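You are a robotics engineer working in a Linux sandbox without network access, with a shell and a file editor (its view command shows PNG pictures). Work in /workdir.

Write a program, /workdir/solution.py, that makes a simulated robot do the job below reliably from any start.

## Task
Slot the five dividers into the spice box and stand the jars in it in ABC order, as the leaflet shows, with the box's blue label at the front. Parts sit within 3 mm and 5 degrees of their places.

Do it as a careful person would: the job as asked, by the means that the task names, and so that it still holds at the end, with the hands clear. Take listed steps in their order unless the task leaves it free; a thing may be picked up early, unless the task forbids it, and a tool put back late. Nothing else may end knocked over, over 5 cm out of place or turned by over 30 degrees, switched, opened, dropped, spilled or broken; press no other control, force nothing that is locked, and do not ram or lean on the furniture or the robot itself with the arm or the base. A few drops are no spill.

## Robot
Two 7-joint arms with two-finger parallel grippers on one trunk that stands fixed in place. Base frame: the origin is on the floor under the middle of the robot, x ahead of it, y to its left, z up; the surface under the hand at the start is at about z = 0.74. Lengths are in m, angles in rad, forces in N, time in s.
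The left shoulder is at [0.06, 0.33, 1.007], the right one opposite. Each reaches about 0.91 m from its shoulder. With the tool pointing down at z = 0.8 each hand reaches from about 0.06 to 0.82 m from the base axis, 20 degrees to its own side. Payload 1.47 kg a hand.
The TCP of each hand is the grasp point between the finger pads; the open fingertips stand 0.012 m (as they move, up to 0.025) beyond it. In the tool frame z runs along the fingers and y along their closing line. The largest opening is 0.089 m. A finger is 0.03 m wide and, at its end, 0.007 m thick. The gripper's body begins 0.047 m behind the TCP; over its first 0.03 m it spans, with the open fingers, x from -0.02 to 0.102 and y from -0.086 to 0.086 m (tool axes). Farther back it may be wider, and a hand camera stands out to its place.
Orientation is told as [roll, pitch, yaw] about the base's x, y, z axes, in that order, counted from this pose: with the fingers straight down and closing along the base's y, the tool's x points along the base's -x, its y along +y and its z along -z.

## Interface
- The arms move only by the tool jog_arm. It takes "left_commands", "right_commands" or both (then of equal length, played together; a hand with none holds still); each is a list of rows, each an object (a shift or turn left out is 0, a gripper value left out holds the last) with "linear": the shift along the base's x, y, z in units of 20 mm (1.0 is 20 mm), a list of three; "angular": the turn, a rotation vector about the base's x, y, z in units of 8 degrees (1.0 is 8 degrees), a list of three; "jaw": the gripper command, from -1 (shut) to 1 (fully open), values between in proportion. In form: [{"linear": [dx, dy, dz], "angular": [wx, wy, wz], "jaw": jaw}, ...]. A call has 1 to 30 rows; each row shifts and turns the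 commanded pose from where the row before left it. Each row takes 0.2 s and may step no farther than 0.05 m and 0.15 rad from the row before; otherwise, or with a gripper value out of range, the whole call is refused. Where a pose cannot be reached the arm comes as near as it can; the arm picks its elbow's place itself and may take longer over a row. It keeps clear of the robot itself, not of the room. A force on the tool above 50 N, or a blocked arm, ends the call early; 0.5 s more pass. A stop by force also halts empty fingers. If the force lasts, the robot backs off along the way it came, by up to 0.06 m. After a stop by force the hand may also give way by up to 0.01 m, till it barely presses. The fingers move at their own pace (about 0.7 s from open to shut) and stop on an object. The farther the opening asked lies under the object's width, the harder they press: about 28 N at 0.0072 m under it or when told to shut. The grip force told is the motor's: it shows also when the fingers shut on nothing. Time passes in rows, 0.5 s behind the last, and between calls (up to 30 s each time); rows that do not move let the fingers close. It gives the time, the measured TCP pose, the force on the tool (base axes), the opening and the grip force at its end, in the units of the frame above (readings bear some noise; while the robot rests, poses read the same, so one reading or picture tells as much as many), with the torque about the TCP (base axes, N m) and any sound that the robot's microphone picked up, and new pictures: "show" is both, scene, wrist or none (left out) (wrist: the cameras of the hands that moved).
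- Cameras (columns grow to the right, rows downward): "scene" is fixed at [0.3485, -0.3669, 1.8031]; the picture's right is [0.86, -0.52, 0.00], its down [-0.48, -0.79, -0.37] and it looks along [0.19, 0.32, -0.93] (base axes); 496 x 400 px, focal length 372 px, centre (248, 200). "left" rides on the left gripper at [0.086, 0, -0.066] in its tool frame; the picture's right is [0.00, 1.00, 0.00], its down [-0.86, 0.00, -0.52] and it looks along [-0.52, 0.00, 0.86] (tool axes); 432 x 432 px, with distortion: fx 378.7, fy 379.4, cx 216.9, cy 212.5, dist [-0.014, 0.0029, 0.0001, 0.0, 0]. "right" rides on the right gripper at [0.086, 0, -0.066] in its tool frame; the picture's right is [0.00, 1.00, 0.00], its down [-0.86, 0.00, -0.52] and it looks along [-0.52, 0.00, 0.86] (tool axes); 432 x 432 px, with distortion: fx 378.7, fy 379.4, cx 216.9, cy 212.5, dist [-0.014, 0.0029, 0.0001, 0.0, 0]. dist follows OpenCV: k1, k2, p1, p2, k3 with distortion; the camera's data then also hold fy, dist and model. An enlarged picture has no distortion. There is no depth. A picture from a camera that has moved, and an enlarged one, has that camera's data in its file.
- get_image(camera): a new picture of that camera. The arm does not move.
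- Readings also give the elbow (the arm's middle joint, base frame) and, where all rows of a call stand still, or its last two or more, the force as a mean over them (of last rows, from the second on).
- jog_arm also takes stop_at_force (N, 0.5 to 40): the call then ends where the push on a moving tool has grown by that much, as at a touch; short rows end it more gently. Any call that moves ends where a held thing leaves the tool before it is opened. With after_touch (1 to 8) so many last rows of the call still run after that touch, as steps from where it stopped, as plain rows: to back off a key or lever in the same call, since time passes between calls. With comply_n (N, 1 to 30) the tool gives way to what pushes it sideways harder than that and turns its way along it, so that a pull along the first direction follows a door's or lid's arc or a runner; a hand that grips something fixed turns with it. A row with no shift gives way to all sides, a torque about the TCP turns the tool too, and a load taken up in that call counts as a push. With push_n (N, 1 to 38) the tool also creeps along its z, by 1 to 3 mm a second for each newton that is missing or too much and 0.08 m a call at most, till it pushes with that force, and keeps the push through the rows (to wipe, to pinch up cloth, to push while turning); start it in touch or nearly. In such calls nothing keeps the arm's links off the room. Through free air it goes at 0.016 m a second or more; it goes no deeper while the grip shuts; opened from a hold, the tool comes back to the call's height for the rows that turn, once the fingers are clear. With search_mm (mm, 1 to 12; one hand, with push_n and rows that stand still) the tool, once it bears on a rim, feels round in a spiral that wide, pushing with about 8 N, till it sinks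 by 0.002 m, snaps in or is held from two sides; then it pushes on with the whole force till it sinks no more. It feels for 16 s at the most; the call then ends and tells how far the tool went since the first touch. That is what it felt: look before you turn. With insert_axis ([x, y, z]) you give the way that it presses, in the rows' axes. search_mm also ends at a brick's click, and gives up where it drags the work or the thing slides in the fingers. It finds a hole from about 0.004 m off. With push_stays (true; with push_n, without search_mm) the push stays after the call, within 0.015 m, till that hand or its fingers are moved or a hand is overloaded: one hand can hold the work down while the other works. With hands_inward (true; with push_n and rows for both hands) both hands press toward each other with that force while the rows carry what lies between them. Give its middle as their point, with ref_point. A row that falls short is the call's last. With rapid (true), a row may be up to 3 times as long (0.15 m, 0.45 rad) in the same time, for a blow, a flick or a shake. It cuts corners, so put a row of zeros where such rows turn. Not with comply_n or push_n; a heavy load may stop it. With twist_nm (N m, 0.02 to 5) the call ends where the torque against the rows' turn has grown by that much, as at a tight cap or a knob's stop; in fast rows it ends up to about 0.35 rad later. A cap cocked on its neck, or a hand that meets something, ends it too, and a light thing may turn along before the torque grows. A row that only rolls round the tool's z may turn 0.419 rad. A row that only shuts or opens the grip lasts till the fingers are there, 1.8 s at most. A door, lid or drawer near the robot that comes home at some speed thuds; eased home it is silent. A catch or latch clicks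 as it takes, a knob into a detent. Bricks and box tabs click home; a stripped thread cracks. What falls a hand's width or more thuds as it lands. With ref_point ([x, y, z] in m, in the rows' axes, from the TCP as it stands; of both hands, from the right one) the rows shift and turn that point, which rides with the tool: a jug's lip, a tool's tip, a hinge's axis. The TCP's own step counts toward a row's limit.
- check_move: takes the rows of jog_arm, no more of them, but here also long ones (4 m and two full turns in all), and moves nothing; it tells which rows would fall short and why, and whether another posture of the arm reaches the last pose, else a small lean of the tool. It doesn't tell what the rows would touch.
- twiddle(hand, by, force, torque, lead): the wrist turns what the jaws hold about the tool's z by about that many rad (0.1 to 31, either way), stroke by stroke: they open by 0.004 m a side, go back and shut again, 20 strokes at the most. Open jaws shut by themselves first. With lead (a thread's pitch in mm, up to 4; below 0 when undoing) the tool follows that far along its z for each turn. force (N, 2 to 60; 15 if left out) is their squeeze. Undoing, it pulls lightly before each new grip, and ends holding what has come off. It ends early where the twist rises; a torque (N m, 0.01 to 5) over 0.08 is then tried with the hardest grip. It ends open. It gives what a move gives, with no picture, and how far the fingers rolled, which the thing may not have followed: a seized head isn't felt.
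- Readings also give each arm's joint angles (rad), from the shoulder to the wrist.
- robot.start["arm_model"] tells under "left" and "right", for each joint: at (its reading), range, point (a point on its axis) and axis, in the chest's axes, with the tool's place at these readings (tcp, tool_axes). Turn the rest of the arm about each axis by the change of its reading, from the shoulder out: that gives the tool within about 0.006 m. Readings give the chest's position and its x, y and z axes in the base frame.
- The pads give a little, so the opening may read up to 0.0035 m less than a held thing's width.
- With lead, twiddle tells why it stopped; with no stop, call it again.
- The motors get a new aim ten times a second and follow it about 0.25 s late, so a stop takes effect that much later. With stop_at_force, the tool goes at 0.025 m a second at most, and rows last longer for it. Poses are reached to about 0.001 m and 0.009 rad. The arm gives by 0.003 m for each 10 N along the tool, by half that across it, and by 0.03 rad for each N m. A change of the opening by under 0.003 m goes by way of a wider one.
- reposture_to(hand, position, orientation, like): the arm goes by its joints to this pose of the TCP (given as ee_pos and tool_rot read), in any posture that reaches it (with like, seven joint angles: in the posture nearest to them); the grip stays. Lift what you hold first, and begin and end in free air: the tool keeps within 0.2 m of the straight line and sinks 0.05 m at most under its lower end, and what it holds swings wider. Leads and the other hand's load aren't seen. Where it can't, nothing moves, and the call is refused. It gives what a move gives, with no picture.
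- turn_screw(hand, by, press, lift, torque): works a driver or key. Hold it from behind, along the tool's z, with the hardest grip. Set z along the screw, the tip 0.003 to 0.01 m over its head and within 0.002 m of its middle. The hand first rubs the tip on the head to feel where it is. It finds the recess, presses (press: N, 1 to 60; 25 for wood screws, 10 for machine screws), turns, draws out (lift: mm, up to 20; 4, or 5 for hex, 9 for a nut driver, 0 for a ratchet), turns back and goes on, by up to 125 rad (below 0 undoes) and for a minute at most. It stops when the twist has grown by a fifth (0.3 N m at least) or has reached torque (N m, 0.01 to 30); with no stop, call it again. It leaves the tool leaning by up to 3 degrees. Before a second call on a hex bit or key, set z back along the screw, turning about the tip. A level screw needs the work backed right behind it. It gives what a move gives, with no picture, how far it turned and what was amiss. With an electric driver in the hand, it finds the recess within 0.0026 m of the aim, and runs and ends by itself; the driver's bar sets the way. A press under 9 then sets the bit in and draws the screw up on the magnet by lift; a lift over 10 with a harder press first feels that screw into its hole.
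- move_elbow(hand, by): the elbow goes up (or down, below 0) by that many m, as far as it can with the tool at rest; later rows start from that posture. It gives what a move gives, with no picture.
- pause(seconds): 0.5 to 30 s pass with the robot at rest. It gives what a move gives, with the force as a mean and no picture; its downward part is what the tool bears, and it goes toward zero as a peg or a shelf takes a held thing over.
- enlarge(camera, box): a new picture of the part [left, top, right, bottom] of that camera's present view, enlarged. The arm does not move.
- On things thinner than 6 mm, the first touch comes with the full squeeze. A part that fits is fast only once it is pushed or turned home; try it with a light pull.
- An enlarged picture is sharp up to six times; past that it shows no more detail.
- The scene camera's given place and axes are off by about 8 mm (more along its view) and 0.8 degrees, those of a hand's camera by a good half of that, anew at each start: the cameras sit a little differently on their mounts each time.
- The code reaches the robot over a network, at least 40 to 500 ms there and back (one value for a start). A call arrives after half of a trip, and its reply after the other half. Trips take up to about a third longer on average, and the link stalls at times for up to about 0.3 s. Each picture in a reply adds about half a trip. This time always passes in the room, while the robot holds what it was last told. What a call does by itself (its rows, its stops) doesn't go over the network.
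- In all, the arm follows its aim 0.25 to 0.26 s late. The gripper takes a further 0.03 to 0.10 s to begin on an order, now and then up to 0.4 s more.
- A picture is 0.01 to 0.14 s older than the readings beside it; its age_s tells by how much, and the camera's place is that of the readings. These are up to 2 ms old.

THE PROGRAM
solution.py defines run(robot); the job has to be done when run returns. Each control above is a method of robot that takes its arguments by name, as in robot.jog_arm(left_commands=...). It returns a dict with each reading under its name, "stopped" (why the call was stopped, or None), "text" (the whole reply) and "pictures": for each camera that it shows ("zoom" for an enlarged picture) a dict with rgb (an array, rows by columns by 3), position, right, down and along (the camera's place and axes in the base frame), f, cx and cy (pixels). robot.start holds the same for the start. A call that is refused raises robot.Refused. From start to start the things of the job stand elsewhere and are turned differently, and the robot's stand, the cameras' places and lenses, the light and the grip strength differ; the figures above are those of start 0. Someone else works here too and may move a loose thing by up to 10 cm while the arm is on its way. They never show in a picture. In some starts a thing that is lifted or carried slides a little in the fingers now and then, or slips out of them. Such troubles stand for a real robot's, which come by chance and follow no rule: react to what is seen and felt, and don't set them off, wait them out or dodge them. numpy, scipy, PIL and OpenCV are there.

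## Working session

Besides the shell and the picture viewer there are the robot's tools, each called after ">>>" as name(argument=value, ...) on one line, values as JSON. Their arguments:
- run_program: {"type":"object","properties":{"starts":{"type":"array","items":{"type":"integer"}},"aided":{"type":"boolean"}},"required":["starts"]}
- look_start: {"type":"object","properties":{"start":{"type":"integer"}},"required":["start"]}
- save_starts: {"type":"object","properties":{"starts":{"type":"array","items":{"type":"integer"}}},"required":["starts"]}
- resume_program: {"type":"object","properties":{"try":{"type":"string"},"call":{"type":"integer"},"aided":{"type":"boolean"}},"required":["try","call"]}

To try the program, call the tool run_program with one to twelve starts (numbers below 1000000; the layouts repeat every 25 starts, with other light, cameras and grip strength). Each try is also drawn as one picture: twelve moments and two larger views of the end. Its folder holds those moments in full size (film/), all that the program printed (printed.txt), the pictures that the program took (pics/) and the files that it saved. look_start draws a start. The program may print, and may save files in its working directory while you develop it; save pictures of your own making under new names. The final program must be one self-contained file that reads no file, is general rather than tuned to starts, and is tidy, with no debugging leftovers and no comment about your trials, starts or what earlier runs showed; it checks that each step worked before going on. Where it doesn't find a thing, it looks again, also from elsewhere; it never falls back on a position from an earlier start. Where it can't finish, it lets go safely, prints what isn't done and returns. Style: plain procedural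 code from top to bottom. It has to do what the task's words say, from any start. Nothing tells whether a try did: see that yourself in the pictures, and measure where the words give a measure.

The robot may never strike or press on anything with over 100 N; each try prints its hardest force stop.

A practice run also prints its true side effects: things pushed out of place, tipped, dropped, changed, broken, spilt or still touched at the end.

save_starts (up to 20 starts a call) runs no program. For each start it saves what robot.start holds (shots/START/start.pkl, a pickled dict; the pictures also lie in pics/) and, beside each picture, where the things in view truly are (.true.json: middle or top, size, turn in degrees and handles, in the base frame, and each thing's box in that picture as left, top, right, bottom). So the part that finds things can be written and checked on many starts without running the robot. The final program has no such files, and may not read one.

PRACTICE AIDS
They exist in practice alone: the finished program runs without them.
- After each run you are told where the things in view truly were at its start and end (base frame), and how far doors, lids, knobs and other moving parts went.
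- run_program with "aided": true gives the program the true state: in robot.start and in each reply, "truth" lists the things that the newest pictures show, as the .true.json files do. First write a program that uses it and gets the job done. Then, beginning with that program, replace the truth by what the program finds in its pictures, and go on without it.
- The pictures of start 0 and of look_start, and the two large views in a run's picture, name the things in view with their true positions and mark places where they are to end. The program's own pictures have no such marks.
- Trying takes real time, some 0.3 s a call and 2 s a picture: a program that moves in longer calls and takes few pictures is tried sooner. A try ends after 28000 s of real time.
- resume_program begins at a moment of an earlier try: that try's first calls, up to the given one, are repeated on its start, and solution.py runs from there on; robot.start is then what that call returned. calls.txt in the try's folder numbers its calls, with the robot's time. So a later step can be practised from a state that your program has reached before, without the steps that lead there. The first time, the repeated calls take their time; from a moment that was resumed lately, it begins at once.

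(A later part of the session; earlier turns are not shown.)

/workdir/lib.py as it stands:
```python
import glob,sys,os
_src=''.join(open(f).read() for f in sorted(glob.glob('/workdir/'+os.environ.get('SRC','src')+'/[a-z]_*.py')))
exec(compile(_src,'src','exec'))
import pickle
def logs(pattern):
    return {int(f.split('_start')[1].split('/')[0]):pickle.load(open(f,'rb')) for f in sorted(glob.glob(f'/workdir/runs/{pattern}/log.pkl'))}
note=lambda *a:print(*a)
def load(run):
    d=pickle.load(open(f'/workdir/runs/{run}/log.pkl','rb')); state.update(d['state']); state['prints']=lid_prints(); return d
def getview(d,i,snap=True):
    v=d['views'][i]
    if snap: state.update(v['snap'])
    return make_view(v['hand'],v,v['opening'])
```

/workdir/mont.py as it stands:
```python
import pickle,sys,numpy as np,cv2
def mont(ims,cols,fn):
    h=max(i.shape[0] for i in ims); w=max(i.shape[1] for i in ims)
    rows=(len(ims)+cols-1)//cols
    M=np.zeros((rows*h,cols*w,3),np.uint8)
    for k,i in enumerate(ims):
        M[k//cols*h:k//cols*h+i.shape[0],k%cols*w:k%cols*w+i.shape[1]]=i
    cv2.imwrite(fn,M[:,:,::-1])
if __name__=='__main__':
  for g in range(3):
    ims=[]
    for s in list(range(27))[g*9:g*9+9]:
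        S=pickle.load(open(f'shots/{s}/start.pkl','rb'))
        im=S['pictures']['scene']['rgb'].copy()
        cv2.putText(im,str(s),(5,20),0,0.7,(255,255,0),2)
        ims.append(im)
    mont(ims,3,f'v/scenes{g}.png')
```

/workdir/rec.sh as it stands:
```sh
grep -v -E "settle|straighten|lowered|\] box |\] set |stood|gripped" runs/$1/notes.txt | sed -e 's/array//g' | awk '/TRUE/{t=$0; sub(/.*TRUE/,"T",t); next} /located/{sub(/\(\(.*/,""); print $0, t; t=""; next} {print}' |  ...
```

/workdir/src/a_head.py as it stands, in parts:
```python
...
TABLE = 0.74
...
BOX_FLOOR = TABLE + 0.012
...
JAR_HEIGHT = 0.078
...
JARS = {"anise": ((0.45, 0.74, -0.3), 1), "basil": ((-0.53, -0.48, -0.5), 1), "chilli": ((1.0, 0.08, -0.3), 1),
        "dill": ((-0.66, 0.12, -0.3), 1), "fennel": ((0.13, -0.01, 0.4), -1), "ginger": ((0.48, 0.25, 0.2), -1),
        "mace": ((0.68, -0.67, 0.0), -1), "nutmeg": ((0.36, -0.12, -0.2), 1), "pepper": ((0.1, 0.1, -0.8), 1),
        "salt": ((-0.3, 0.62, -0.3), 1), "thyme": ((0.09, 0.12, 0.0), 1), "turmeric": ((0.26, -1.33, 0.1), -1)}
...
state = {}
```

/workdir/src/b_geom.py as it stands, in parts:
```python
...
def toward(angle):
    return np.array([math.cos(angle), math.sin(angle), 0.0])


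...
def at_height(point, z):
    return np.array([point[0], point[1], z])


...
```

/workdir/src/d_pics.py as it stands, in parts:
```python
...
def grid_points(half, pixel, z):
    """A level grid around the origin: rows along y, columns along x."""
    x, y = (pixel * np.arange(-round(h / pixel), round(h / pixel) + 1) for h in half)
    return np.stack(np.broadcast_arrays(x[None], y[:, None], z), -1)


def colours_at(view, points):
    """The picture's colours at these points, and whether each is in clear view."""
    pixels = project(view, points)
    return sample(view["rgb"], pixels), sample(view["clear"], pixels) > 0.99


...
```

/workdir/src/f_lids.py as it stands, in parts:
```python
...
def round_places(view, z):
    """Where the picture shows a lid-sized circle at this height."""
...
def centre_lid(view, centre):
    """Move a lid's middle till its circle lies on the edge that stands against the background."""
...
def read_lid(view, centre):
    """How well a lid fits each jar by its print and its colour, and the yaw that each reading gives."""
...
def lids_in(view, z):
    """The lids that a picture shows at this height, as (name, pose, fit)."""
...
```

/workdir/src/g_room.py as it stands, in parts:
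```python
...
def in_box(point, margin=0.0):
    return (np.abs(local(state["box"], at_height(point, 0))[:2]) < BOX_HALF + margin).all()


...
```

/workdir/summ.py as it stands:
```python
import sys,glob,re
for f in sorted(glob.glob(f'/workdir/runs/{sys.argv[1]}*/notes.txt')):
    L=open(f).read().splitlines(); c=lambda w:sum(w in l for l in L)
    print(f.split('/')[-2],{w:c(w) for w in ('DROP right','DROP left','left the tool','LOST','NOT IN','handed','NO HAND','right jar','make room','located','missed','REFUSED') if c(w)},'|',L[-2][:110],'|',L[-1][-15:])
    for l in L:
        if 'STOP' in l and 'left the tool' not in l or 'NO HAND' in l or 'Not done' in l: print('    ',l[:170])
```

>>> run_program(starts=[422,423,424,425,426,440,442,433], aided=true)

```text
start 422: the program ran to its end; ended at 1285 s after 543 calls; force stops 0; side effects: none; picture: runs/034_start422/film.png
truly, at the start (base frame, m): spice box middle [0.599, -0.077, 0.766], turned -19.0 degrees; long divider middle [0.659, -0.413, 0.766], turned -115.0 degrees; long divider middle [0.586, -0.38, 0.766], turned -115.0 degrees; short divider middle [0.55, -0.363, 0.766], turned -115.0 degrees; short divider middle [0.623, -0.396, 0.766], turned -115.0 degrees; short divider middle [0.695, -0.43, 0.766], turned -115.0 degrees; anise jar middle [0.634, 0.278, 0.779], turned -97.0 degrees; basil jar middle [0.781, 0.204, 0.779], turned -98.0 degrees; chilli jar middle [0.488, 0.346, 0.779], turned -92.0 degrees; dill jar middle [0.62, 0.11, 0.779], turned -108.0 degrees; fennel jar middle [0.84, 0.328, 0.779], turned -40.0 degrees; ginger jar middle [0.514, 0.131, 0.779], turned -77.0 degrees; mace jar middle [0.634, 0.369, 0.779], turned -55.0 degrees; nutmeg jar middle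 [0.565, 0.298, 0.779], turned -85.0 degrees; pepper jar middle [0.697, 0.139, 0.779], turned 117.0 degrees; salt jar middle [0.697, 0.215, 0.779], turned -87.0 degrees
truly, at the end (base frame, m): spice box middle [0.473, -0.062, 0.766], turned -90.0 degrees; long divider middle [0.444, -0.062, 0.772], turned -89.0 degrees; long divider middle [0.502, -0.061, 0.772], turned -89.0 degrees; short divider middle [0.472, -0.003, 0.772], turned -179.0 degrees; short divider middle [0.473, -0.061, 0.772], turned -180.0 degrees; short divider middle [0.474, -0.119, 0.772], turned -180.0 degrees; anise jar middle [0.53, 0.027, 0.791], turned -90.0 degrees; basil jar middle [0.531, -0.031, 0.791], turned -90.0 degrees; chilli jar middle [0.531, -0.089, 0.791], turned -90.0 degrees; dill jar middle [0.532, -0.147, 0.791], turned -89.0 degrees; fennel jar middle [0.472, 0.026, 0.791], turned -89.0 degrees; ginger jar middle [0.472, -0.033, 0.791], turned -89.0 degrees; mace jar middle [0.474, -0.09, 0.791], turned -89.0 degrees; nutmeg jar middle [0.474, -0.148, 0.791], turned -90.0 degrees; pepper jar middle [0.415, 0.025, 0.791], turned -90.0 degrees; salt jar middle [0.414, -0.031, 0.791], turned -90.0 degrees

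start 423: the program ran to its end; ended at 2130 s after 793 calls; force stops 0; side effects: none; picture: runs/034_start423/film.png
truly, at the start (base frame, m): spice box middle [0.633, -0.125, 0.766], turned -82.0 degrees; long divider middle [0.583, -0.422, 0.766], turned -97.0 degrees; long divider middle [0.504, -0.412, 0.766], turned -97.0 degrees; short divider middle [0.464, -0.407, 0.766], turned -97.0 degrees; short divider middle [0.543, -0.417, 0.766], turned -97.0 degrees; short divider middle [0.623, -0.428, 0.766], turned -97.0 degrees; anise jar middle [0.645, 0.239, 0.779], turned -99.0 degrees; basil jar middle [0.785, 0.141, 0.779], turned -100.0 degrees; chilli jar middle [0.483, 0.272, 0.779], turned -140.0 degrees; dill jar middle [0.617, 0.076, 0.779], turned -93.0 degrees; fennel jar middle [0.726, 0.294, 0.779], turned -86.0 degrees; ginger jar middle [0.512, 0.079, 0.779], turned -109.0 degrees; mace jar middle [0.649, 0.305, 0.779], turned -82.0 degrees; nutmeg jar middle [0.464, 0.181, 0.779], turned -98.0 degrees; pepper jar middle [0.708, 0.088, 0.779], turned -113.0 degrees; salt jar middle [0.617, 0.155, 0.779], turned -104.0 degrees
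truly, at the end (base frame, m): spice box middle [0.457, -0.078, 0.766], turned -90.0 degrees; long divider middle [0.428, -0.077, 0.772], turned -90.0 degrees; long divider middle [0.486, -0.077, 0.772], turned -90.0 degrees; short divider middle [0.456, -0.019, 0.772], turned -180.0 degrees; short divider middle [0.457, -0.077, 0.772], turned 0.0 degrees; short divider middle [0.457, -0.135, 0.772], turned 0.0 degrees; anise jar middle [0.514, 0.011, 0.791], turned -90.0 degrees; basil jar middle [0.514, -0.047, 0.791], turned -89.0 degrees; chilli jar middle [0.516, -0.106, 0.791], turned -90.0 degrees; dill jar middle [0.516, -0.162, 0.791], turned -89.0 degrees; fennel jar middle [0.456, 0.012, 0.791], turned -89.0 degrees; ginger jar middle [0.456, -0.048, 0.791], turned -89.0 degrees; mace jar middle [0.456, -0.105, 0.791], turned -90.0 degrees; nutmeg jar middle [0.457, -0.163, 0.791], turned -91.0 degrees; pepper jar middle [0.398, 0.01, 0.791], turned -90.0 degrees; salt jar middle [0.398, -0.046, 0.791], turned -90.0 degrees

start 424: the program ran to its end; ended at 1107 s after 537 calls; force stops 0; side effects: none; picture: runs/034_start424/film.png
truly, at the start (base frame, m): spice box middle [0.587, -0.127, 0.766], turned -94.0 degrees; long divider middle [0.631, -0.437, 0.766], turned -92.0 degrees; long divider middle [0.551, -0.434, 0.766], turned -92.0 degrees; short divider middle [0.511, -0.432, 0.766], turned -92.0 degrees; short divider middle [0.591, -0.435, 0.766], turned -92.0 degrees; short divider middle [0.671, -0.438, 0.766], turned -92.0 degrees; anise jar middle [0.64, 0.219, 0.779], turned -85.0 degrees; basil jar middle [0.794, 0.092, 0.779], turned -122.0 degrees; chilli jar middle [0.426, 0.211, 0.779], turned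 -143.0 degrees; dill jar middle [0.614, 0.079, 0.779], turned -98.0 degrees; fennel jar middle [0.839, 0.189, 0.779], turned -32.0 degrees; ginger jar middle [0.433, -0.001, 0.779], turned 155.0 degrees; mace jar middle [0.626, 0.374, 0.779], turned 66.0 degrees; nutmeg jar middle [0.529, 0.272, 0.779], turned -135.0 degrees; pepper jar middle [0.762, -0.001, 0.779], turned -96.0 degrees; salt jar middle [0.706, 0.13, 0.779], turned -92.0 degrees
truly, at the end (base frame, m): spice box middle [0.47, -0.067, 0.766], turned -91.0 degrees; long divider middle [0.44, -0.067, 0.772], turned 89.0 degrees; long divider middle [0.498, -0.067, 0.772], turned 89.0 degrees; short divider middle [0.47, -0.009, 0.772], turned -1.0 degrees; short divider middle [0.47, -0.067, 0.772], turned -1.0 degrees; short divider middle [0.469, -0.125, 0.772], turned 0.0 degrees; anise jar middle [0.528, 0.02, 0.791], turned -90.0 degrees; basil jar middle [0.527, -0.039, 0.791], turned -91.0 degrees; chilli jar middle [0.528, -0.097, 0.791], turned -90.0 degrees; dill jar middle [0.526, -0.155, 0.791], turned -90.0 degrees; fennel jar middle [0.471, 0.019, 0.791], turned -90.0 degrees; ginger jar middle [0.47, -0.039, 0.791], turned -91.0 degrees; mace jar middle [0.47, -0.096, 0.791], turned -90.0 degrees; nutmeg jar middle [0.469, -0.155, 0.791], turned -91.0 degrees; pepper jar middle [0.412, 0.021, 0.791], turned -91.0 degrees; salt jar middle [0.412, -0.037, 0.791], turned -91.0 degrees

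start 425: the program ran to its end; ended at 1489 s after 659 calls; force stops 0; side effects: none; picture: runs/034_start425/film.png
truly, at the start (base frame, m): spice box middle [0.623, -0.129, 0.766], turned 153.0 degrees; long divider middle [0.605, -0.427, 0.766], turned -102.0 degrees; long divider middle [0.527, -0.411, 0.766], turned -102.0 degrees; short divider middle [0.488, -0.403, 0.766], turned -102.0 degrees; short divider middle [0.566, -0.419, 0.766], turned -102.0 degrees; short divider middle [0.644, -0.435, 0.766], turned -102.0 degrees; anise jar middle [0.639, 0.228, 0.779], turned -104.0 degrees; basil jar middle [0.808, 0.104, 0.779], turned -105.0 degrees; chilli jar middle [0.545, 0.303, 0.779], turned -87.0 degrees; dill jar middle [0.632, 0.078, 0.779], turned -93.0 degrees; fennel jar middle [0.757, 0.314, 0.779], turned -69.0 degrees; ginger jar middle [0.534, 0.057, 0.779], turned 175.0 degrees; mace jar middle [0.66, 0.309, 0.779], turned -73.0 degrees; nutmeg jar middle [0.43, 0.13, 0.779], turned -109.0 degrees; pepper jar middle [0.73, 0.102, 0.779], turned -79.0 degrees; salt jar middle [0.619, 0.152, 0.779], turned -121.0 degrees
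truly, at the end (base frame, m): spice box middle [0.433, -0.108, 0.766], turned -92.0 degrees; long divider middle [0.404, -0.107, 0.772], turned -92.0 degrees; long divider middle [0.462, -0.109, 0.772], turned -92.0 degrees; short divider middle [0.435, -0.05, 0.772], turned 178.0 degrees; short divider middle [0.433, -0.108, 0.772], turned 178.0 degrees; short divider middle [0.431, -0.166, 0.772], turned 178.0 degrees; anise jar middle [0.494, -0.023, 0.791], turned -92.0 degrees; basil jar middle [0.492, -0.084, 0.791], turned -90.0 degrees; chilli jar middle [0.491, -0.139, 0.791], turned -92.0 degrees; dill jar middle [0.487, -0.197, 0.791], turned -92.0 degrees; fennel jar middle [0.436, -0.022, 0.791], turned -92.0 degrees; ginger jar middle [0.434, -0.079, 0.791], turned -92.0 degrees; mace jar middle [0.432, -0.136, 0.791], turned -92.0 degrees; nutmeg jar middle [0.432, -0.194, 0.791], turned -93.0 degrees; pepper jar middle [0.378, -0.019, 0.791], turned -92.0 degrees; salt jar middle [0.376, -0.077, 0.791], turned -94.0 degrees

start 426: the program ran to its end; ended at 2832 s after 1062 calls; force stops 0; side effects: none; picture: runs/034_start426/film.png
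truly, at the start (base frame, m): spice box middle [0.62, -0.105, 0.766], turned -88.0 degrees; long divider middle [0.537, -0.399, 0.766], turned -118.0 degrees; long divider middle [0.466, -0.362, 0.766], turned -118.0 degrees; short divider middle [0.431, -0.343, 0.766], turned -118.0 degrees; short divider middle [0.502, -0.381, 0.766], turned -118.0 degrees; short divider middle [0.573, -0.418, 0.766], turned -118.0 degrees; anise jar middle [0.641, 0.243, 0.779], turned 81.0 degrees; basil jar middle [0.759, 0.152, 0.779], turned -36.0 degrees; chilli jar middle [0.481, 0.292, 0.779], turned -140.0 degrees; dill jar middle [0.644, 0.067, 0.779], turned -110.0 degrees; fennel jar middle [0.816, 0.263, 0.779], turned -60.0 degrees; ginger jar middle [0.457, 0.026, 0.779], turned -82.0 degrees; mace jar middle [0.603, 0.355, 0.779], turned -87.0 degrees; nutmeg jar middle [0.474, 0.182, 0.779], turned -65.0 degrees; pepper jar middle [0.712, 0.074, 0.779], turned -104.0 degrees; salt jar middle [0.57, 0.078, 0.779], turned -96.0 degrees
truly, at the end (base frame, m): spice box middle [0.452, -0.085, 0.766], turned -90.0 degrees; long divider middle [0.423, -0.085, 0.772], turned -90.0 degrees; long divider middle [0.482, -0.085, 0.772], turned 90.0 degrees; short divider middle [0.452, -0.085, 0.772], turned 0.0 degrees; short divider middle [0.453, -0.142, 0.772], turned 180.0 degrees; chilli jar middle [0.509, -0.114, 0.791], turned -90.0 degrees; dill jar middle [0.511, -0.172, 0.791], turned -90.0 degrees; mace jar middle [0.46, 0.181, 0.779], turned -89.0 degrees; pepper jar middle [0.712, 0.074, 0.779], turned -104.0 degrees; salt jar middle [0.566, 0.075, 0.779], turned -98.0 degrees; thyme jar middle [0.549, 0.199, 0.779], turned -74.0 degrees; turmeric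 jar middle [0.832, 0.126, 0.779], turned -103.0 degrees; divider stand middle [0.502, -0.381, 0.75], turned -118.0 degrees
Not done, as the nutmeg jar could not be stood in its cell. Dividers left: 0. Jars left: ['ginger', 'mace', 'nutmeg', 'pepper', 'salt', 'thyme', 'turmeric'].

start 440: the program ran to its end; ended at 1759 s after 842 calls; force stops 0; side effects: none; picture: runs/034_start440/film.png
truly, at the start (base frame, m): spice box middle [0.637, 0.035, 0.766], turned -90.0 degrees; long divider middle [0.606, -0.283, 0.766], turned -119.0 degrees; long divider middle [0.536, -0.244, 0.766], turned -119.0 degrees; short divider middle [0.501, -0.224, 0.766], turned -119.0 degrees; short divider middle [0.571, -0.263, 0.766], turned -119.0 degrees; short divider middle [0.641, -0.302, 0.766], turned -119.0 degrees; anise jar middle [0.646, 0.389, 0.779], turned -179.0 degrees; basil jar middle [0.747, 0.309, 0.779], turned -111.0 degrees; chilli jar middle [0.525, 0.476, 0.779], turned -127.0 degrees; dill jar middle [0.616, 0.213, 0.779], turned -109.0 degrees; fennel jar middle [0.828, 0.372, 0.779], turned -50.0 degrees; ginger jar middle [0.462, 0.224, 0.779], turned 9.0 degrees; mace jar middle [0.602, 0.505, 0.779], turned -75.0 degrees; nutmeg jar middle [0.455, 0.362, 0.779], turned -139.0 degrees; pepper jar middle [0.722, 0.231, 0.779], turned -102.0 degrees; salt jar middle [0.632, 0.309, 0.779], turned -137.0 degrees
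truly, at the end (base frame, m): spice box middle [0.53, 0.011, 0.766], turned -90.0 degrees; long divider middle [0.5, 0.01, 0.772], turned -90.0 degrees; long divider middle [0.558, 0.011, 0.772], turned -90.0 degrees; short divider middle [0.529, 0.068, 0.772], turned 1.0 degrees; short divider middle [0.529, 0.011, 0.772], turned -179.0 degrees; short divider middle [0.529, -0.047, 0.772], turned -180.0 degrees; anise jar middle [0.587, 0.098, 0.791], turned -89.0 degrees; basil jar middle [0.587, 0.039, 0.791], turned -89.0 degrees; chilli jar middle [0.588, -0.018, 0.791], turned -89.0 degrees; dill jar middle [0.588, -0.076, 0.791], turned -90.0 degrees; fennel jar middle [0.529, 0.097, 0.791], turned -91.0 degrees; ginger jar middle [0.529, 0.039, 0.791], turned -89.0 degrees; mace jar middle [0.53, -0.018, 0.791], turned -89.0 degrees; nutmeg jar middle [0.531, -0.076, 0.791], turned -92.0 degrees; pepper jar middle [0.471, 0.098, 0.791], turned -89.0 degrees; salt jar middle [0.471, 0.039, 0.791], turned -89.0 degrees

start 442: the program ran to its end; ended at 2584 s after 1053 calls; force stops 0; side effects: none; picture: runs/034_start442/film.png
truly, at the start (base frame, m): spice box middle [0.598, 0.01, 0.766], turned -176.0 degrees; long divider middle [0.603, -0.233, 0.766], turned -52.0 degrees; long divider middle [0.54, -0.282, 0.766], turned -52.0 degrees; short divider middle [0.508, -0.307, 0.766], turned -52.0 degrees; short divider middle [0.571, -0.258, 0.766], turned -52.0 degrees; short divider middle [0.635, -0.209, 0.766], turned -52.0 degrees; anise jar middle [0.628, 0.391, 0.779], turned -99.0 degrees; basil jar middle [0.71, 0.29, 0.779], turned -94.0 degrees; chilli jar middle [0.472, 0.482, 0.779], turned -166.0 degrees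; dill jar middle [0.625, 0.158, 0.779], turned -113.0 degrees; fennel jar middle [0.774, 0.375, 0.779], turned 90.0 degrees; ginger jar middle [0.543, 0.16, 0.779], turned -95.0 degrees; mace jar middle [0.602, 0.492, 0.779], turned -68.0 degrees; nutmeg jar middle [0.532, 0.389, 0.779], turned -110.0 degrees; pepper jar middle [0.647, 0.238, 0.779], turned -100.0 degrees; salt jar middle [0.63, 0.317, 0.779], turned -116.0 degrees
truly, at the end (base frame, m): spice box middle [0.485, 0.026, 0.766], turned -91.0 degrees; long divider middle [0.456, 0.027, 0.772], turned 89.0 degrees; long divider middle [0.514, 0.026, 0.772], turned 89.0 degrees; short divider middle [0.487, 0.084, 0.772], turned -1.0 degrees; short divider middle [0.486, 0.026, 0.772], turned 179.0 degrees; short divider middle [0.484, -0.032, 0.772], turned 179.0 degrees; anise jar middle [0.545, 0.113, 0.791], turned -90.0 degrees; basil jar middle [0.543, 0.054, 0.791], turned -91.0 degrees; chilli jar middle [0.543, -0.005, 0.791], turned -91.0 degrees; dill jar middle [0.542, -0.063, 0.791], turned -90.0 degrees; fennel jar middle [0.486, 0.112, 0.791], turned -91.0 degrees; ginger jar middle [0.485, 0.055, 0.791], turned -91.0 degrees; mace jar middle [0.485, -0.004, 0.791], turned -90.0 degrees; nutmeg jar middle [0.484, -0.06, 0.791], turned -91.0 degrees; pepper jar middle [0.429, 0.115, 0.791], turned -91.0 degrees; salt jar middle [0.427, 0.056, 0.791], turned -91.0 degrees

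start 433: the program ran to its end; ended at 801 s after 336 calls; force stops 0; side effects: none; picture: runs/034_start433/film.png
truly, at the start (base frame, m): spice box middle [0.694, 0.02, 0.766], turned -93.0 degrees; long divider middle [0.611, -0.249, 0.766], turned -52.0 degrees; long divider middle [0.548, -0.298, 0.766], turned -52.0 degrees; short divider middle [0.516, -0.322, 0.766], turned -52.0 degrees; short divider middle [0.58, -0.274, 0.766], turned -52.0 degrees; short divider middle [0.643, -0.225, 0.766], turned -52.0 degrees; anise jar middle [0.679, 0.368, 0.779], turned -91.0 degrees; basil jar middle [0.755, 0.298, 0.779], turned -92.0 degrees; chilli jar middle [0.552, 0.434, 0.779], turned 166.0 degrees; dill jar middle [0.673, 0.209, 0.779], turned -118.0 degrees; fennel jar middle [0.79, 0.498, 0.779], turned -73.0 degrees; ginger jar middle [0.514, 0.129, 0.779], turned 175.0 degrees; mace jar middle [0.679, 0.465, 0.779], turned -59.0 degrees; nutmeg jar middle [0.531, 0.367, 0.779], turned -97.0 degrees; pepper jar middle [0.785, 0.236, 0.779], turned -96.0 degrees; salt jar middle [0.563, 0.208, 0.779], turned -122.0 degrees
truly, at the end (base frame, m): spice box middle [0.53, 0.012, 0.766], turned -90.0 degrees; long divider middle [0.501, 0.012, 0.772], turned 90.0 degrees; long divider middle [0.559, 0.012, 0.772], turned 90.0 degrees; short divider middle [0.529, 0.071, 0.772], turned -180.0 degrees; short divider middle [0.529, 0.013, 0.772], turned -180.0 degrees; short divider middle [0.655, -0.188, 0.753], turned -49.0 degrees; anise jar middle [0.679, 0.368, 0.779], turned -91.0 degrees; basil jar middle [0.755, 0.298, 0.779], turned -92.0 degrees; chilli jar middle [0.552, 0.434, 0.779], turned 166.0 degrees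; dill jar middle [0.673, 0.209, 0.779], turned -118.0 degrees; fennel jar middle [0.79, 0.498, 0.779], turned -73.0 degrees; ginger jar middle [0.36, -0.061, 0.779], turned -63.0 degrees; mace jar middle [0.679, 0.465, 0.779], turned -59.0 degrees; nutmeg jar middle [0.531, 0.367, 0.779], turned -97.0 degrees; pepper jar middle [0.785, 0.236, 0.779], turned -96.0 degrees; salt jar middle [0.563, 0.208, 0.779], turned -122.0 degrees
Not done, as a part at [ 0.65 -0.19] is out of reach. Dividers left: 1. Jars left: ['anise', 'basil', 'chilli', 'dill', 'fennel', 'ginger', 'mace', 'nutmeg', 'pepper', 'salt', 'thyme', 'turmeric'].
```

```bash
cd /workdir && python summ.py 034; sh rec.sh 034_start426 | grep -n -E "DROP|LOST|right jar|make room|aside|located|Not done|take" | tail -62 | cut -c1-135; echo; sh rec.sh 034_start433 | tail -8
```

```text
034_start422 {'DROP right': 4, 'DROP left': 3, 'LOST': 6, 'NOT IN': 2, 'handed': 1, 'located': 5} | [1280 c542 v125] final [] 2.1 |  real time 1089
034_start423 {'DROP right': 4, 'DROP left': 7, 'LOST': 7, 'NOT IN': 4, 'handed': 3, 'right jar': 5, 'located': 10} | [2123 c792 v174] final [] 2.3 |  real time 1536
034_start424 {'DROP right': 3, 'DROP left': 1, 'LOST': 3, 'NOT IN': 1, 'right jar': 2, 'located': 4} | [1102 c536 v124] final [] 1.3 | ] real time 973
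034_start425 {'DROP right': 1, 'DROP left': 4, 'LOST': 5, 'right jar': 5, 'make room': 1, 'located': 8} | [1483 c658 v150] final [] 2.4 |  real time 1202
034_start426 {'DROP right': 3, 'DROP left': 3, 'left the tool': 2, 'LOST': 6, 'NOT IN': 4, 'handed': 2, 'right jar': 3, 'make room': 2, 'located': 28} | [2825 c1061 v301] Not done: the nutmeg jar could not be stood in its cell |  real time 2205
     [2825 c1061 v301] Not done: the nutmeg jar could not be stood in its cell
034_start433 {'DROP right': 3, 'DROP left': 2, 'left the tool': 1, 'LOST': 3, 'NOT IN': 3, 'handed': 2, 'right jar': 1, 'located': 6} | [789 c335 v85] Not done: a part at [ 0.65 -0.19] is out of reach | ] real time 674
     [789 c335 v85] Not done: a part at [ 0.65 -0.19] is out of reach
034_start440 {'DROP right': 3, 'DROP left': 8, 'left the tool': 1, 'LOST': 9, 'NOT IN': 3, 'handed': 3, 'right jar': 4, 'make room': 1, 'located': 9} | [1754 c841 v194] final [] 1.6 |  real time 1400
034_start442 {'DROP right': 5, 'DROP left': 3, 'left the tool': 1, 'LOST': 6, 'NOT IN': 3, 'handed': 2, 'right jar': 7, 'located': 34} | [2578 c1052 v278] final [] 1.8 |  real time 2012
     [446 c168 v46]   STOP jog_arm stopped in row 28 (right hand): the arm was blocked (forearm on something outside); the commanded pose is now 
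     [489 c186 v50]   STOP jog_arm stopped in row 2 (right hand): the arm was blocked (forearm on something outside); the commanded pose is now t
84:[1248 c508 v108] LOST in carry basil 0.0 [0.4899 0.0478 0.9161]
85:[1268 c518 v112] located basil jar [0.49 0.05 0.  ] 0.63  T [0.472, 0.155, 0.762] 90 8.0 err [ 0.2 -0.3 -0.5]
86:[1294 c524 v115] located basil jar [0.47 0.15 0.76] 0.79  T [0.472, 0.155, 0.762] 90 8.0 err [ 0.3 -0.  -0.5]
87:[1294 c524 v115] right jar basil left 29 [ 0. -0.] False
90:[1355 c545 v121] located basil jar [0.42 0.24 0.  ] 0.77  T [0.447, 0.253, 0.761] 90 8.0 err [0.3 0.4 0.5]
91:[1355 c545 v121] right jar basil left 10 [ 0. -0.] False
94:[1413 c568 v127] located basil jar [0.43 0.22 0.  ] 0.78  T [0.422, 0.24, 0.762] 90 30.0 err [-0.1  0.8 -0. ]
95:[1413 c568 v127] right jar basil right 7 [-19.  32.] True
98:[1487 c593 v132] take basil left [0.422 0.24  0.875] 50.0 0.0 {'basil': 0.91} [ 1.1 -0.1 -4. ]
99:[1518 c608 v135] take chilli left [ 0.483  0.299 -2.477] 8.0 0.0 {'chilli': 0.91} [ 0.7 -0.1 -2.7]
100:[1547 c621 v138] take dill left [ 0.645  0.066 -1.923] -125.0 0.0 {'dill': 0.91} [-0.2 -0.4 -2.7]
101:[1570 c634 v140] aside nutmeg ('left', ([0.46 , 0.1  , 1.547]))
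102:[1575 c636 v141] take nutmeg left [0.467 0.009 1.547] -16.0 0.0 {'anise': 0.91} False
103:[1592 c644 v145] located nutmeg jar [0.47 0.01 0.  ] 0.41  T [0.343, 0.213, 0.762] 90 10.0 err [  94.9 -267.7   24.1]
104:[1632 c653 v148] aside fennel ('left', ([ 0.68 ,  0.26 , -1.042]))
105:[1645 c656 v149] take fennel left [ 0.815  0.264 -1.042] 0.0 15.0 {'fennel': 0.89} [ 0.3 -0.2 -3.1]
106:[1655 c661 v149] DROP left 0.0424 [0.757 0.262 0.91 ] 0.0001
107:[1655 c661 v149] LOST in carry fennel 0.0001 [0.7566 0.2623 0.9104]
108:[1664 c667 v151] aside fennel ('left', ([ 0.68 ,  0.26 , -0.935]))
109:[1669 c669 v152] take fennel left [ 0.817  0.263 -0.935] -9.0 15.0 {'fennel': 0.92} [-0.4 -0.4 -4.1]
110:[1703 c687 v156] take fennel left [ 0.68   0.26  -0.836] 12.0 0.0 {'fennel': 0.93} [ 0.   0.3 -4. ]
111:[1732 c704 v159] take ginger left [ 0.618  0.159 -1.39 ] -35.0 0.0 {'ginger': 0.85, 'thyme': 0.92} [ 0.9  0.1 -1.6]
112:[1758 c719 v161] aside nutmeg None
113:[1758 c719 v161] make room ginger left [ 0.46   0.1   -1.587]
114:[1760 c721 v162] take ginger left [ 0.452 -0.057 -1.587] -46.0 0.0 {'ginger': 0.88, 'basil': 0.93} [ 0.2  0.  -0.4]
115:[1785 c735 v164] aside nutmeg ('left', ([0.64 , 0.12 , 1.576]))
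116:[1788 c737 v165] take nutmeg left [ 0.471 -0.104  1.576] 0.0 0.0 {'chilli': 0.93, 'basil': 0.88} False
117:[1824 c749 v170] aside nutmeg ('right', ([ 0.46 ,  0.18 , -1.611]))
118:[1834 c752 v171] take nutmeg right [ 0.44  -0.124 -1.611] 28.0 0.0 {} False
119:[1851 c760 v175] located nutmeg jar [ 0.44 -0.12  0.  ] 0.41  T [0.343, 0.213, 0.762] 90 10.0 err [  62.9 -212.7   22.4]
120:[1881 c769 v178] located nutmeg jar [0.41 0.   0.78] 0.45  T [0.343, 0.213, 0.762] 90 10.0 err [-0.1 -0.8 -0.5]
121:[1912 c776 v181] located nutmeg jar [ 0.38 -0.1   0.  ] 0.43  T [0.343, 0.213, 0.762] 90 10.0 err [  76.7 -328.1   12.7]
122:[1954 c787 v186] take mace left [ 0.603  0.355 -1.522] -42.0 0.0 {'mace': 0.74} [-0.3 -0.1 -9. ]
123:[1977 c798 v188] aside nutmeg None
124:[1977 c798 v188] make room mace left [ 0.46   0.18  -1.574]
125:[1980 c800 v189] take mace left [ 0.451 -0.112 -1.574] -45.0 0.0 {'chilli': 0.91, 'mace': 0.78} [ 0.1 -0.2  0.8]
126:[2008 c815 v192] take nutmeg left [ 0.469 -0.165  1.562] -1.0 0.0 {'dill': 0.94} False
127:[2031 c824 v196] located nutmeg jar [ 0.47 -0.16  0.  ] 0.44  T [0.343, 0.213, 0.762] 90 10.0 err [ 103.3 -276.6   41.6]
128:[2074 c835 v201] take nutmeg left [ 0.471 -0.106  1.58 ] 1.0 0.0 {'chilli': 0.92} False
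129:[2113 c849 v207] take nutmeg left [ 0.439 -0.124 -1.603] -32.0 0.0 {} False
130:[2137 c858 v211] located nutmeg jar [ 0.44 -0.12  0.  ] 0.43  T [0.343, 0.213, 0.762] 90 10.0 err [  62.8 -269.    22.4]
131:[2178 c869 v216] take nutmeg left [ 0.466 -0.06   1.565] -15.0 0.0 {'chilli': 0.91, 'basil': 0.94} False
132:[2218 c883 v222] take nutmeg left [ 0.47  -0.167  1.581] 1.0 0.0 {'dill': 0.93} False
133:[2242 c892 v226] located nutmeg jar [ 0.47 -0.17  0.  ] 0.44  T [0.343, 0.213, 0.762] 90 10.0 err [ 103.1 -331.6   40.4]
134:[2267 c898 v229] located nutmeg jar [ 0.45 -0.12  0.8 ] 0.41  T [0.343, 0.213, 0.762] 90 10.0 err [  97.3 -272.    24.9]
135:[2290 c904 v232] located nutmeg jar [ 0.38 -0.1   0.  ] 0.43  T [0.343, 0.213, 0.762] 90 10.0 err [  76.7 -327.9   12.4]
136:[2331 c915 v237] take nutmeg left [ 0.468 -0.165  1.575] 0.0 0.0 {'dill': 0.92} False
137:[2355 c924 v241] located nutmeg jar [ 0.47 -0.16  0.  ] 0.44  T [0.343, 0.213, 0.762] 90 10.0 err [ 102.8 -276.5   40.8]
138:[2403 c937 v246] take nutmeg left [ 0.471 -0.107  1.583] 1.0 0.0 {'chilli': 0.92} False
139:[2446 c951 v252] take nutmeg left [ 0.469 -0.179  1.581] -164.0 0.0 {'dill': 0.92} False
140:[2472 c961 v256] located nutmeg jar [ 0.47 -0.18  0.  ] 0.45  T [0.343, 0.213, 0.762] 90 10.0 err [ 102.6 -331.9   40.6]
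141:[2497 c967 v259] located nutmeg jar [ 0.45 -0.12  0.8 ] 0.43  T [0.343, 0.213, 0.762] 90 10.0 err [  99.2 -272.1   26.2]
142:[2520 c973 v262] located nutmeg jar [ 0.38 -0.1   0.  ] 0.41  T [0.343, 0.213, 0.762] 90 10.0 err [  77.2 -327.9   12. ]
143:[2567 c986 v267] take nutmeg left [ 0.468 -0.164  1.576] 0.0 0.0 {'dill': 0.92} False
144:[2590 c995 v271] located nutmeg jar [ 0.47 -0.16  0.  ] 0.45  T [0.343, 0.213, 0.762] 90 10.0 err [ 103.4 -276.5   41.7]
145:[2616 c1001 v274] located nutmeg jar [ 0.45 -0.06  0.8 ] 0.44  T [0.343, 0.213, 0.762] 90 10.0 err [ 107.6 -321.3   44. ]
146:[2640 c1007 v277] located nutmeg jar [ 0.38 -0.1   0.  ] 0.42  T [0.343, 0.213, 0.762] 90 10.0 err [  76.6 -267.    10. ]
147:[2687 c1020 v282] take nutmeg left [ 0.468 -0.103  1.567] -0.0 0.0 {'chilli': 0.92} False
148:[2728 c1034 v288] take nutmeg left [ 0.471 -0.179  1.572] 15.0 0.0 {'dill': 0.92} False
149:[2752 c1043 v292] located nutmeg jar [ 0.47 -0.18  0.  ] 0.43  T [0.343, 0.213, 0.762] 90 10.0 err [  97.  -328.5   16.3]
150:[2776 c1049 v295] located nutmeg jar [ 0.44 -0.12  0.78] 0.41  T [0.343, 0.213, 0.762] 90 10.0 err [  98.9 -272.2   25.6]
151:[2800 c1055 v298] located nutmeg jar [ 0.38 -0.1   0.  ] 0.41  T [0.343, 0.213, 0.762] 90 10.0 err [  77. -328.   12.]

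[754 c316 v79] move divider right 0 0.0 [0. 0. 1.]  
[757 c318 v80]   hover short divider 0.43 -0.5
[770 c325 v81] DROP right 0.0049 [ 0.586 -0.136  0.88 ] 0.0002
[770 c325 v81] NOT IN 0.0002 [ 0.5858 -0.1361  0.8796]
[770 c325 v81] put down [-56.9  87.5  89.6] 0.0002
[789 c335 v85] located short divider [ 0.59 -0.14  0.  ] 0.8  T [0.655, -0.188, 0.753] 126 -49.0 err [-0.1 -0.4  1. ]
[789 c335 v85] Not done: a part at [ 0.65 -0.19] is out of reach
[801 c336 v85] real time 674
```

```bash
cd /workdir && cat > t40.py <<'E'
from lib import *
from mont import mont
np.set_printoptions(suppress=True,linewidth=200,precision=3)
d=load('034_start426'); ims=[]
for i in list(range(100,141))+list(range(160,172)):
    v=getview(d,i)
    for fl in (TABLE,BOX_FLOOR):
        f=lids_in(v,fl+JAR_HEIGHT)
        if 'nutmeg' in f and (fl==BOX_FLOOR)==in_box(f['nutmeg'][0]):
            p,fit=f['nutmeg']; c=at_height(p,fl+JAR_HEIGHT); read_lid(v,c); pk,col,_=state['dbg']
            print(i,d['views'][i]['tag'],p,round(fit,2),pk[7].round(2),col)
            if len(ims)<10: ims.append(np.clip(colours_at(v,grid_points((0.05,0.05),0.0005,0)+c)[0],0,255).astype(np.uint8))
mont(ims,5,'v/a.png')
E
python t40.py; grep -n -B7 -A3 "STOP.*forearm" runs/034_start442/notes.txt | cut -c1-170 | head -32
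```

```text
101 look_at<find_jar [ 0.473  0.182 -1.139] 0.94 0.94 [ 0.34  -0.077 -0.188]
104 lower_jar<set_jar_down [ 0.473  0.182 -1.14 ] 0.95 0.95 [ 0.347 -0.085 -0.391]
114 look_at<look_around [0.467 0.009 1.547] 0.6 0.6 [ 0.296 -0.106 -0.138]
132 lower_jar<set_jar_down [ 0.485 -0.121 -1.64 ] 0.57 0.57 [ 0.316 -0.123 -0.411]
168 look_at<look_around [ 0.44  -0.124 -1.611] 0.62 0.62 [ 0.291 -0.075 -0.457]
68-[418 c155 v45]   hover ginger jar 0.51 0.0
69-[423 c156 v45]   settle right [1.1 0.2 0.6] [ 0.19  0.02 -0.14]
70-[424 c157 v45]   settle right [ 0.2 -1.1 -0.5] [ 0.19  0.02 -0.14]
71-[425 c158 v45]   settle right [-0.   0.7 -0.4] [ 0.19  0.02 -0.14]
72-[427 c159 v45] gripped 0.0428 [ 0.7  0.5 -0.1] [0.8, -0.5, 2.7] [-0.04, 0.06, -0.02]
73-[441 c164 v46]   settle right [ 0.   0.5 -0. ] [0.08 0.17 0.3 ]
74-[443 c165 v46] put down [ 0.5 -0.2  1.2] 0.0428
75:[446 c168 v46]   STOP jog_arm stopped in row 28 (right hand): the arm was blocked (forearm on something outside); the commanded pose is now 
76-[457 c170 v47] slide [ 0.597  0.01  -3.077] [ 0.485  0.025 -1.571] 33 right [0.118 0.    0.795] ['ginger']
77-[457 c170 v47] aside ginger ('left', array([ 0.4  , -0.2  , -1.179]))
78-[460 c172 v48] take ginger left [ 0.38  -0.021 -1.179] -53.0 0.0 {'ginger': 0.87} [0.2 0.1 5.6]
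--
81-[471 c177 v48]   settle left [-0.2 -0.3  0.4] [-0.    0.    0.08]
82-[476 c179 v49]   settle left [-1.1  0.  -0.1] [-0.    0.    0.08]
83-[477 c180 v49]   settle left [0.1 0.3 0.1] [-0.    0.    0.08]
84-[478 c181 v49] set [-0.4  0.3 -0.1] [-0.1, -0.8, -0.2] 0.0426
85-[482 c184 v50] stood ginger True [-0.9 -1.1] -0.1
86-[482 c184 v50] slide [ 0.597  0.01  -3.077] [ 0.485  0.025 -1.571] 33 right [0.118 0.    0.795] []
87-[489 c185 v50]   straighten right [-2.171, 1.372, 2.442, 2.351, -0.808, 1.998, 1.002]
88:[489 c186 v50]   STOP jog_arm stopped in row 2 (right hand): the arm was blocked (forearm on something outside); the commanded pose is now t
89-[494 c188 v51]   hover None 0.58 -0.8
90-[511 c194 v51]   straighten right [-0.733, 1.258, 1.733, 1.995, -1.218, 1.587, -1.847]
91-[521 c196 v51]   straightened right [0.138, -0.11, 0.04, 1.925, 0.003, 1.326, 0.178]
```

View /workdir/v/a.png

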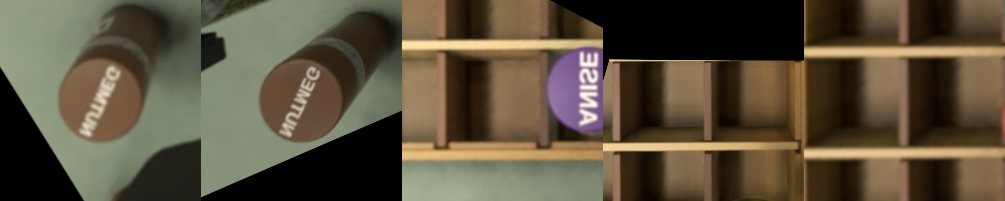

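```bash
cd /workdir && cat > t41.py <<'E'
from lib import *
import lib
from multiprocessing import Pool
cv2.setNumThreads(1)
def one(f):
    d=load(f[5:]); out=[]; box0=d['views'][16]['snap']['box']
    for i,w in enumerate(d['views']):
        tag=w['tag']
        if tag.startswith(('take_part','lower_','hand_over','slide')) or 'truth' not in w: continue
        if i>16 and i%2: continue
        v=getview(d,i); state['mount']=d['state']['mount']; state['table shade']=d['state']['table shade']
        if i<14: state['box']=next(x['snap']['box'] for x in d['views'][12:] if x['snap'].get('box') is not None)
        if tag.endswith('look_over') and v['hand']=='left' and False: continue
        for fl in (TABLE,BOX_FLOOR):
            for c in round_places(v,fl+JAR_HEIGHT):
                if in_box(c)!=(fl==BOX_FLOOR): continue
                c=centre_lid(v,c); fits,yaws=read_lid(v,c); b=fits.argmax()
                if fits[b]<0.45: continue
                name=list(JARS)[b]; T=[t for t in w['truth'] if t['name']==name+' jar']
                ok=bool(T and T[0]['tilt']<8 and np.linalg.norm(np.array(T[0]['centre'])+[0,0,0.039]-c)<0.012) if T or len(w['truth'])<16 else None
                ring=np.array([toward(a) for a in np.radians(np.arange(0,360,10))])
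                out.append((f[5:],i,tag,name,ok,float(fits[b]),float(state['dbg'][0][b]),float(np.linalg.norm(c-v['origin'])),np.clip(colours_at(v,grid_points((0.03,0.03),0.0006,0)[::-1]+c)[0],0,255).astype(np.uint8) if fits[b]<0.72 else None,T[0]['tilt'] if T else None))
    return out
if __name__=='__main__':
    R=sum(Pool(2).map(one,sorted(glob.glob('runs/029_*')+glob.glob('runs/034_*')+glob.glob('runs/031_*')),1),[]); pickle.dump(R,open('lids.pkl','wb'))
E
export OMP_NUM_THREADS=1 OPENBLAS_NUM_THREADS=1; time python t41.py; cat > t42.py <<'E'
import pickle,numpy as np
R=pickle.load(open('lids.pkl','rb')); names=sorted({r[3] for r in R})
for n in names:
    t=[r for r in R if r[3]==n and r[4]]; f=[r for r in R if r[3]==n and r[4] is False]
    near=[r[5] for r in t if r[7]<0.42]; far=[r[5] for r in t if r[7]>=0.42]
    print(n,len(t),'near',np.percentile(near,[0,2,10,50]).round(2) if near else None,'far',np.percentile(far,[0,10,50]).round(2) if far else None,'false',len(f),sorted([round(r[5],2) for r in f])[-7:])
E
python t42.py
```

```text
anise 309 near [0.49 0.86 0.89 0.93] far [0.85 0.87 0.9 ] false 1 [0.53]
basil 311 near [0.59 0.88 0.91 0.94] far [0.86 0.88 0.9 ] false 0 []
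chilli 266 near [0.87 0.88 0.89 0.93] far [0.8  0.85 0.87] false 1 [0.45]
dill 346 near [0.78 0.86 0.91 0.94] far [0.73 0.87 0.91] false 0 []
fennel 261 near [0.5  0.81 0.86 0.92] far [0.85 0.87 0.88] false 5 [0.46, 0.46, 0.46, 0.47, 0.57]
ginger 319 near [0.49 0.8  0.85 0.9 ] far [0.81 0.84 0.86] false 1 [0.51]
mace 188 near [0.66 0.74 0.77 0.85] far [0.76 0.8  0.87] false 1 [0.45]
nutmeg 177 near [0.57 0.83 0.87 0.93] far [0.85 0.87 0.9 ] false 143 [0.61, 0.61, 0.61, 0.61, 0.61, 0.62, 0.63]
pepper 224 near [0.49 0.63 0.88 0.92] far [0.52 0.86 0.9 ] false 7 [0.46, 0.47, 0.47, 0.47, 0.53, 0.54, 0.58]
salt 210 near [0.79 0.82 0.84 0.9 ] far [0.82 0.85 0.88] false 0 []
thyme 26 near [0.85 0.86 0.87 0.93] far [0.89 0.89 0.9 ] false 0 []
turmeric 8 near [0.79 0.79 0.82 0.92] far [0.91 0.91 0.91] false 0 []
real	2m24.819s
user	4m5.985s
sys	0m3.572s
```

```bash
cd /workdir && cat > t42.py <<'E'
import pickle,numpy as np,cv2
from mont import mont
R=pickle.load(open('lids.pkl','rb')); ims=[]
for r in sorted([r for r in R if r[8] is not None and r[5]>0.5 and (r[4] is not False or r[3]!='nutmeg')],key=lambda r:(str(r[4]),r[5])):
    im=r[8].copy(); cv2.putText(im,f"{r[3][:4]} {r[5]:.2f} {str(r[4])[0]}",(1,10),0,0.38,(255,255,0),1); ims.append(im)
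mont(ims,12,'v/a.png')
t=[r for r in R if r[3]=='mace' and r[4]]; print(sorted((round(r[5],2),round(r[6],2),r[0][-3:],r[2][:12]) for r in t)[:12])
E
python t42.py; grep -h "\] take " runs/0[0-3]*/notes.txt | grep -o "'[a-z]*': 0\.[0-9]*" | sort -t: -k2 -n | head -24 | tr '\n' ' '
```

```text
[(0.66, 0.76, '415', 'set_jar_down'), (0.7, 0.8, '414', 'take_jar<shi'), (0.74, 0.83, '418', 'set_jar_down'), (0.74, 0.83, '422', 'take_jar<shi'), (0.74, 0.84, '440', 'set_jar_down'), (0.75, 0.82, '419', 'look_at<find'), (0.75, 0.82, '419', 'look_at<look'), (0.75, 0.82, '419', 'look_at<look'), (0.75, 0.83, '419', 'look_at<find'), (0.75, 0.84, '410', 'set_jar_down'), (0.75, 0.84, '423', 'take_jar<shi'), (0.75, 0.86, '415', 'take_jar<shi')]
'anise': 0.57 'turmeric': 0.6 'anise': 0.61 'mace': 0.64 'fennel': 0.65 'anise': 0.66 'anise': 0.7 'mace': 0.7 'mace': 0.7 'thyme': 0.7 'turmeric': 0.7 'turmeric': 0.7 'fennel': 0.71 'mace': 0.71 'mace': 0.72 'mace': 0.72 'salt': 0.72 'turmeric': 0.72 'turmeric': 0.72 'turmeric': 0.72 'basil': 0.73 'ginger': 0.73 'mace': 0.73 'salt': 0.73 
```

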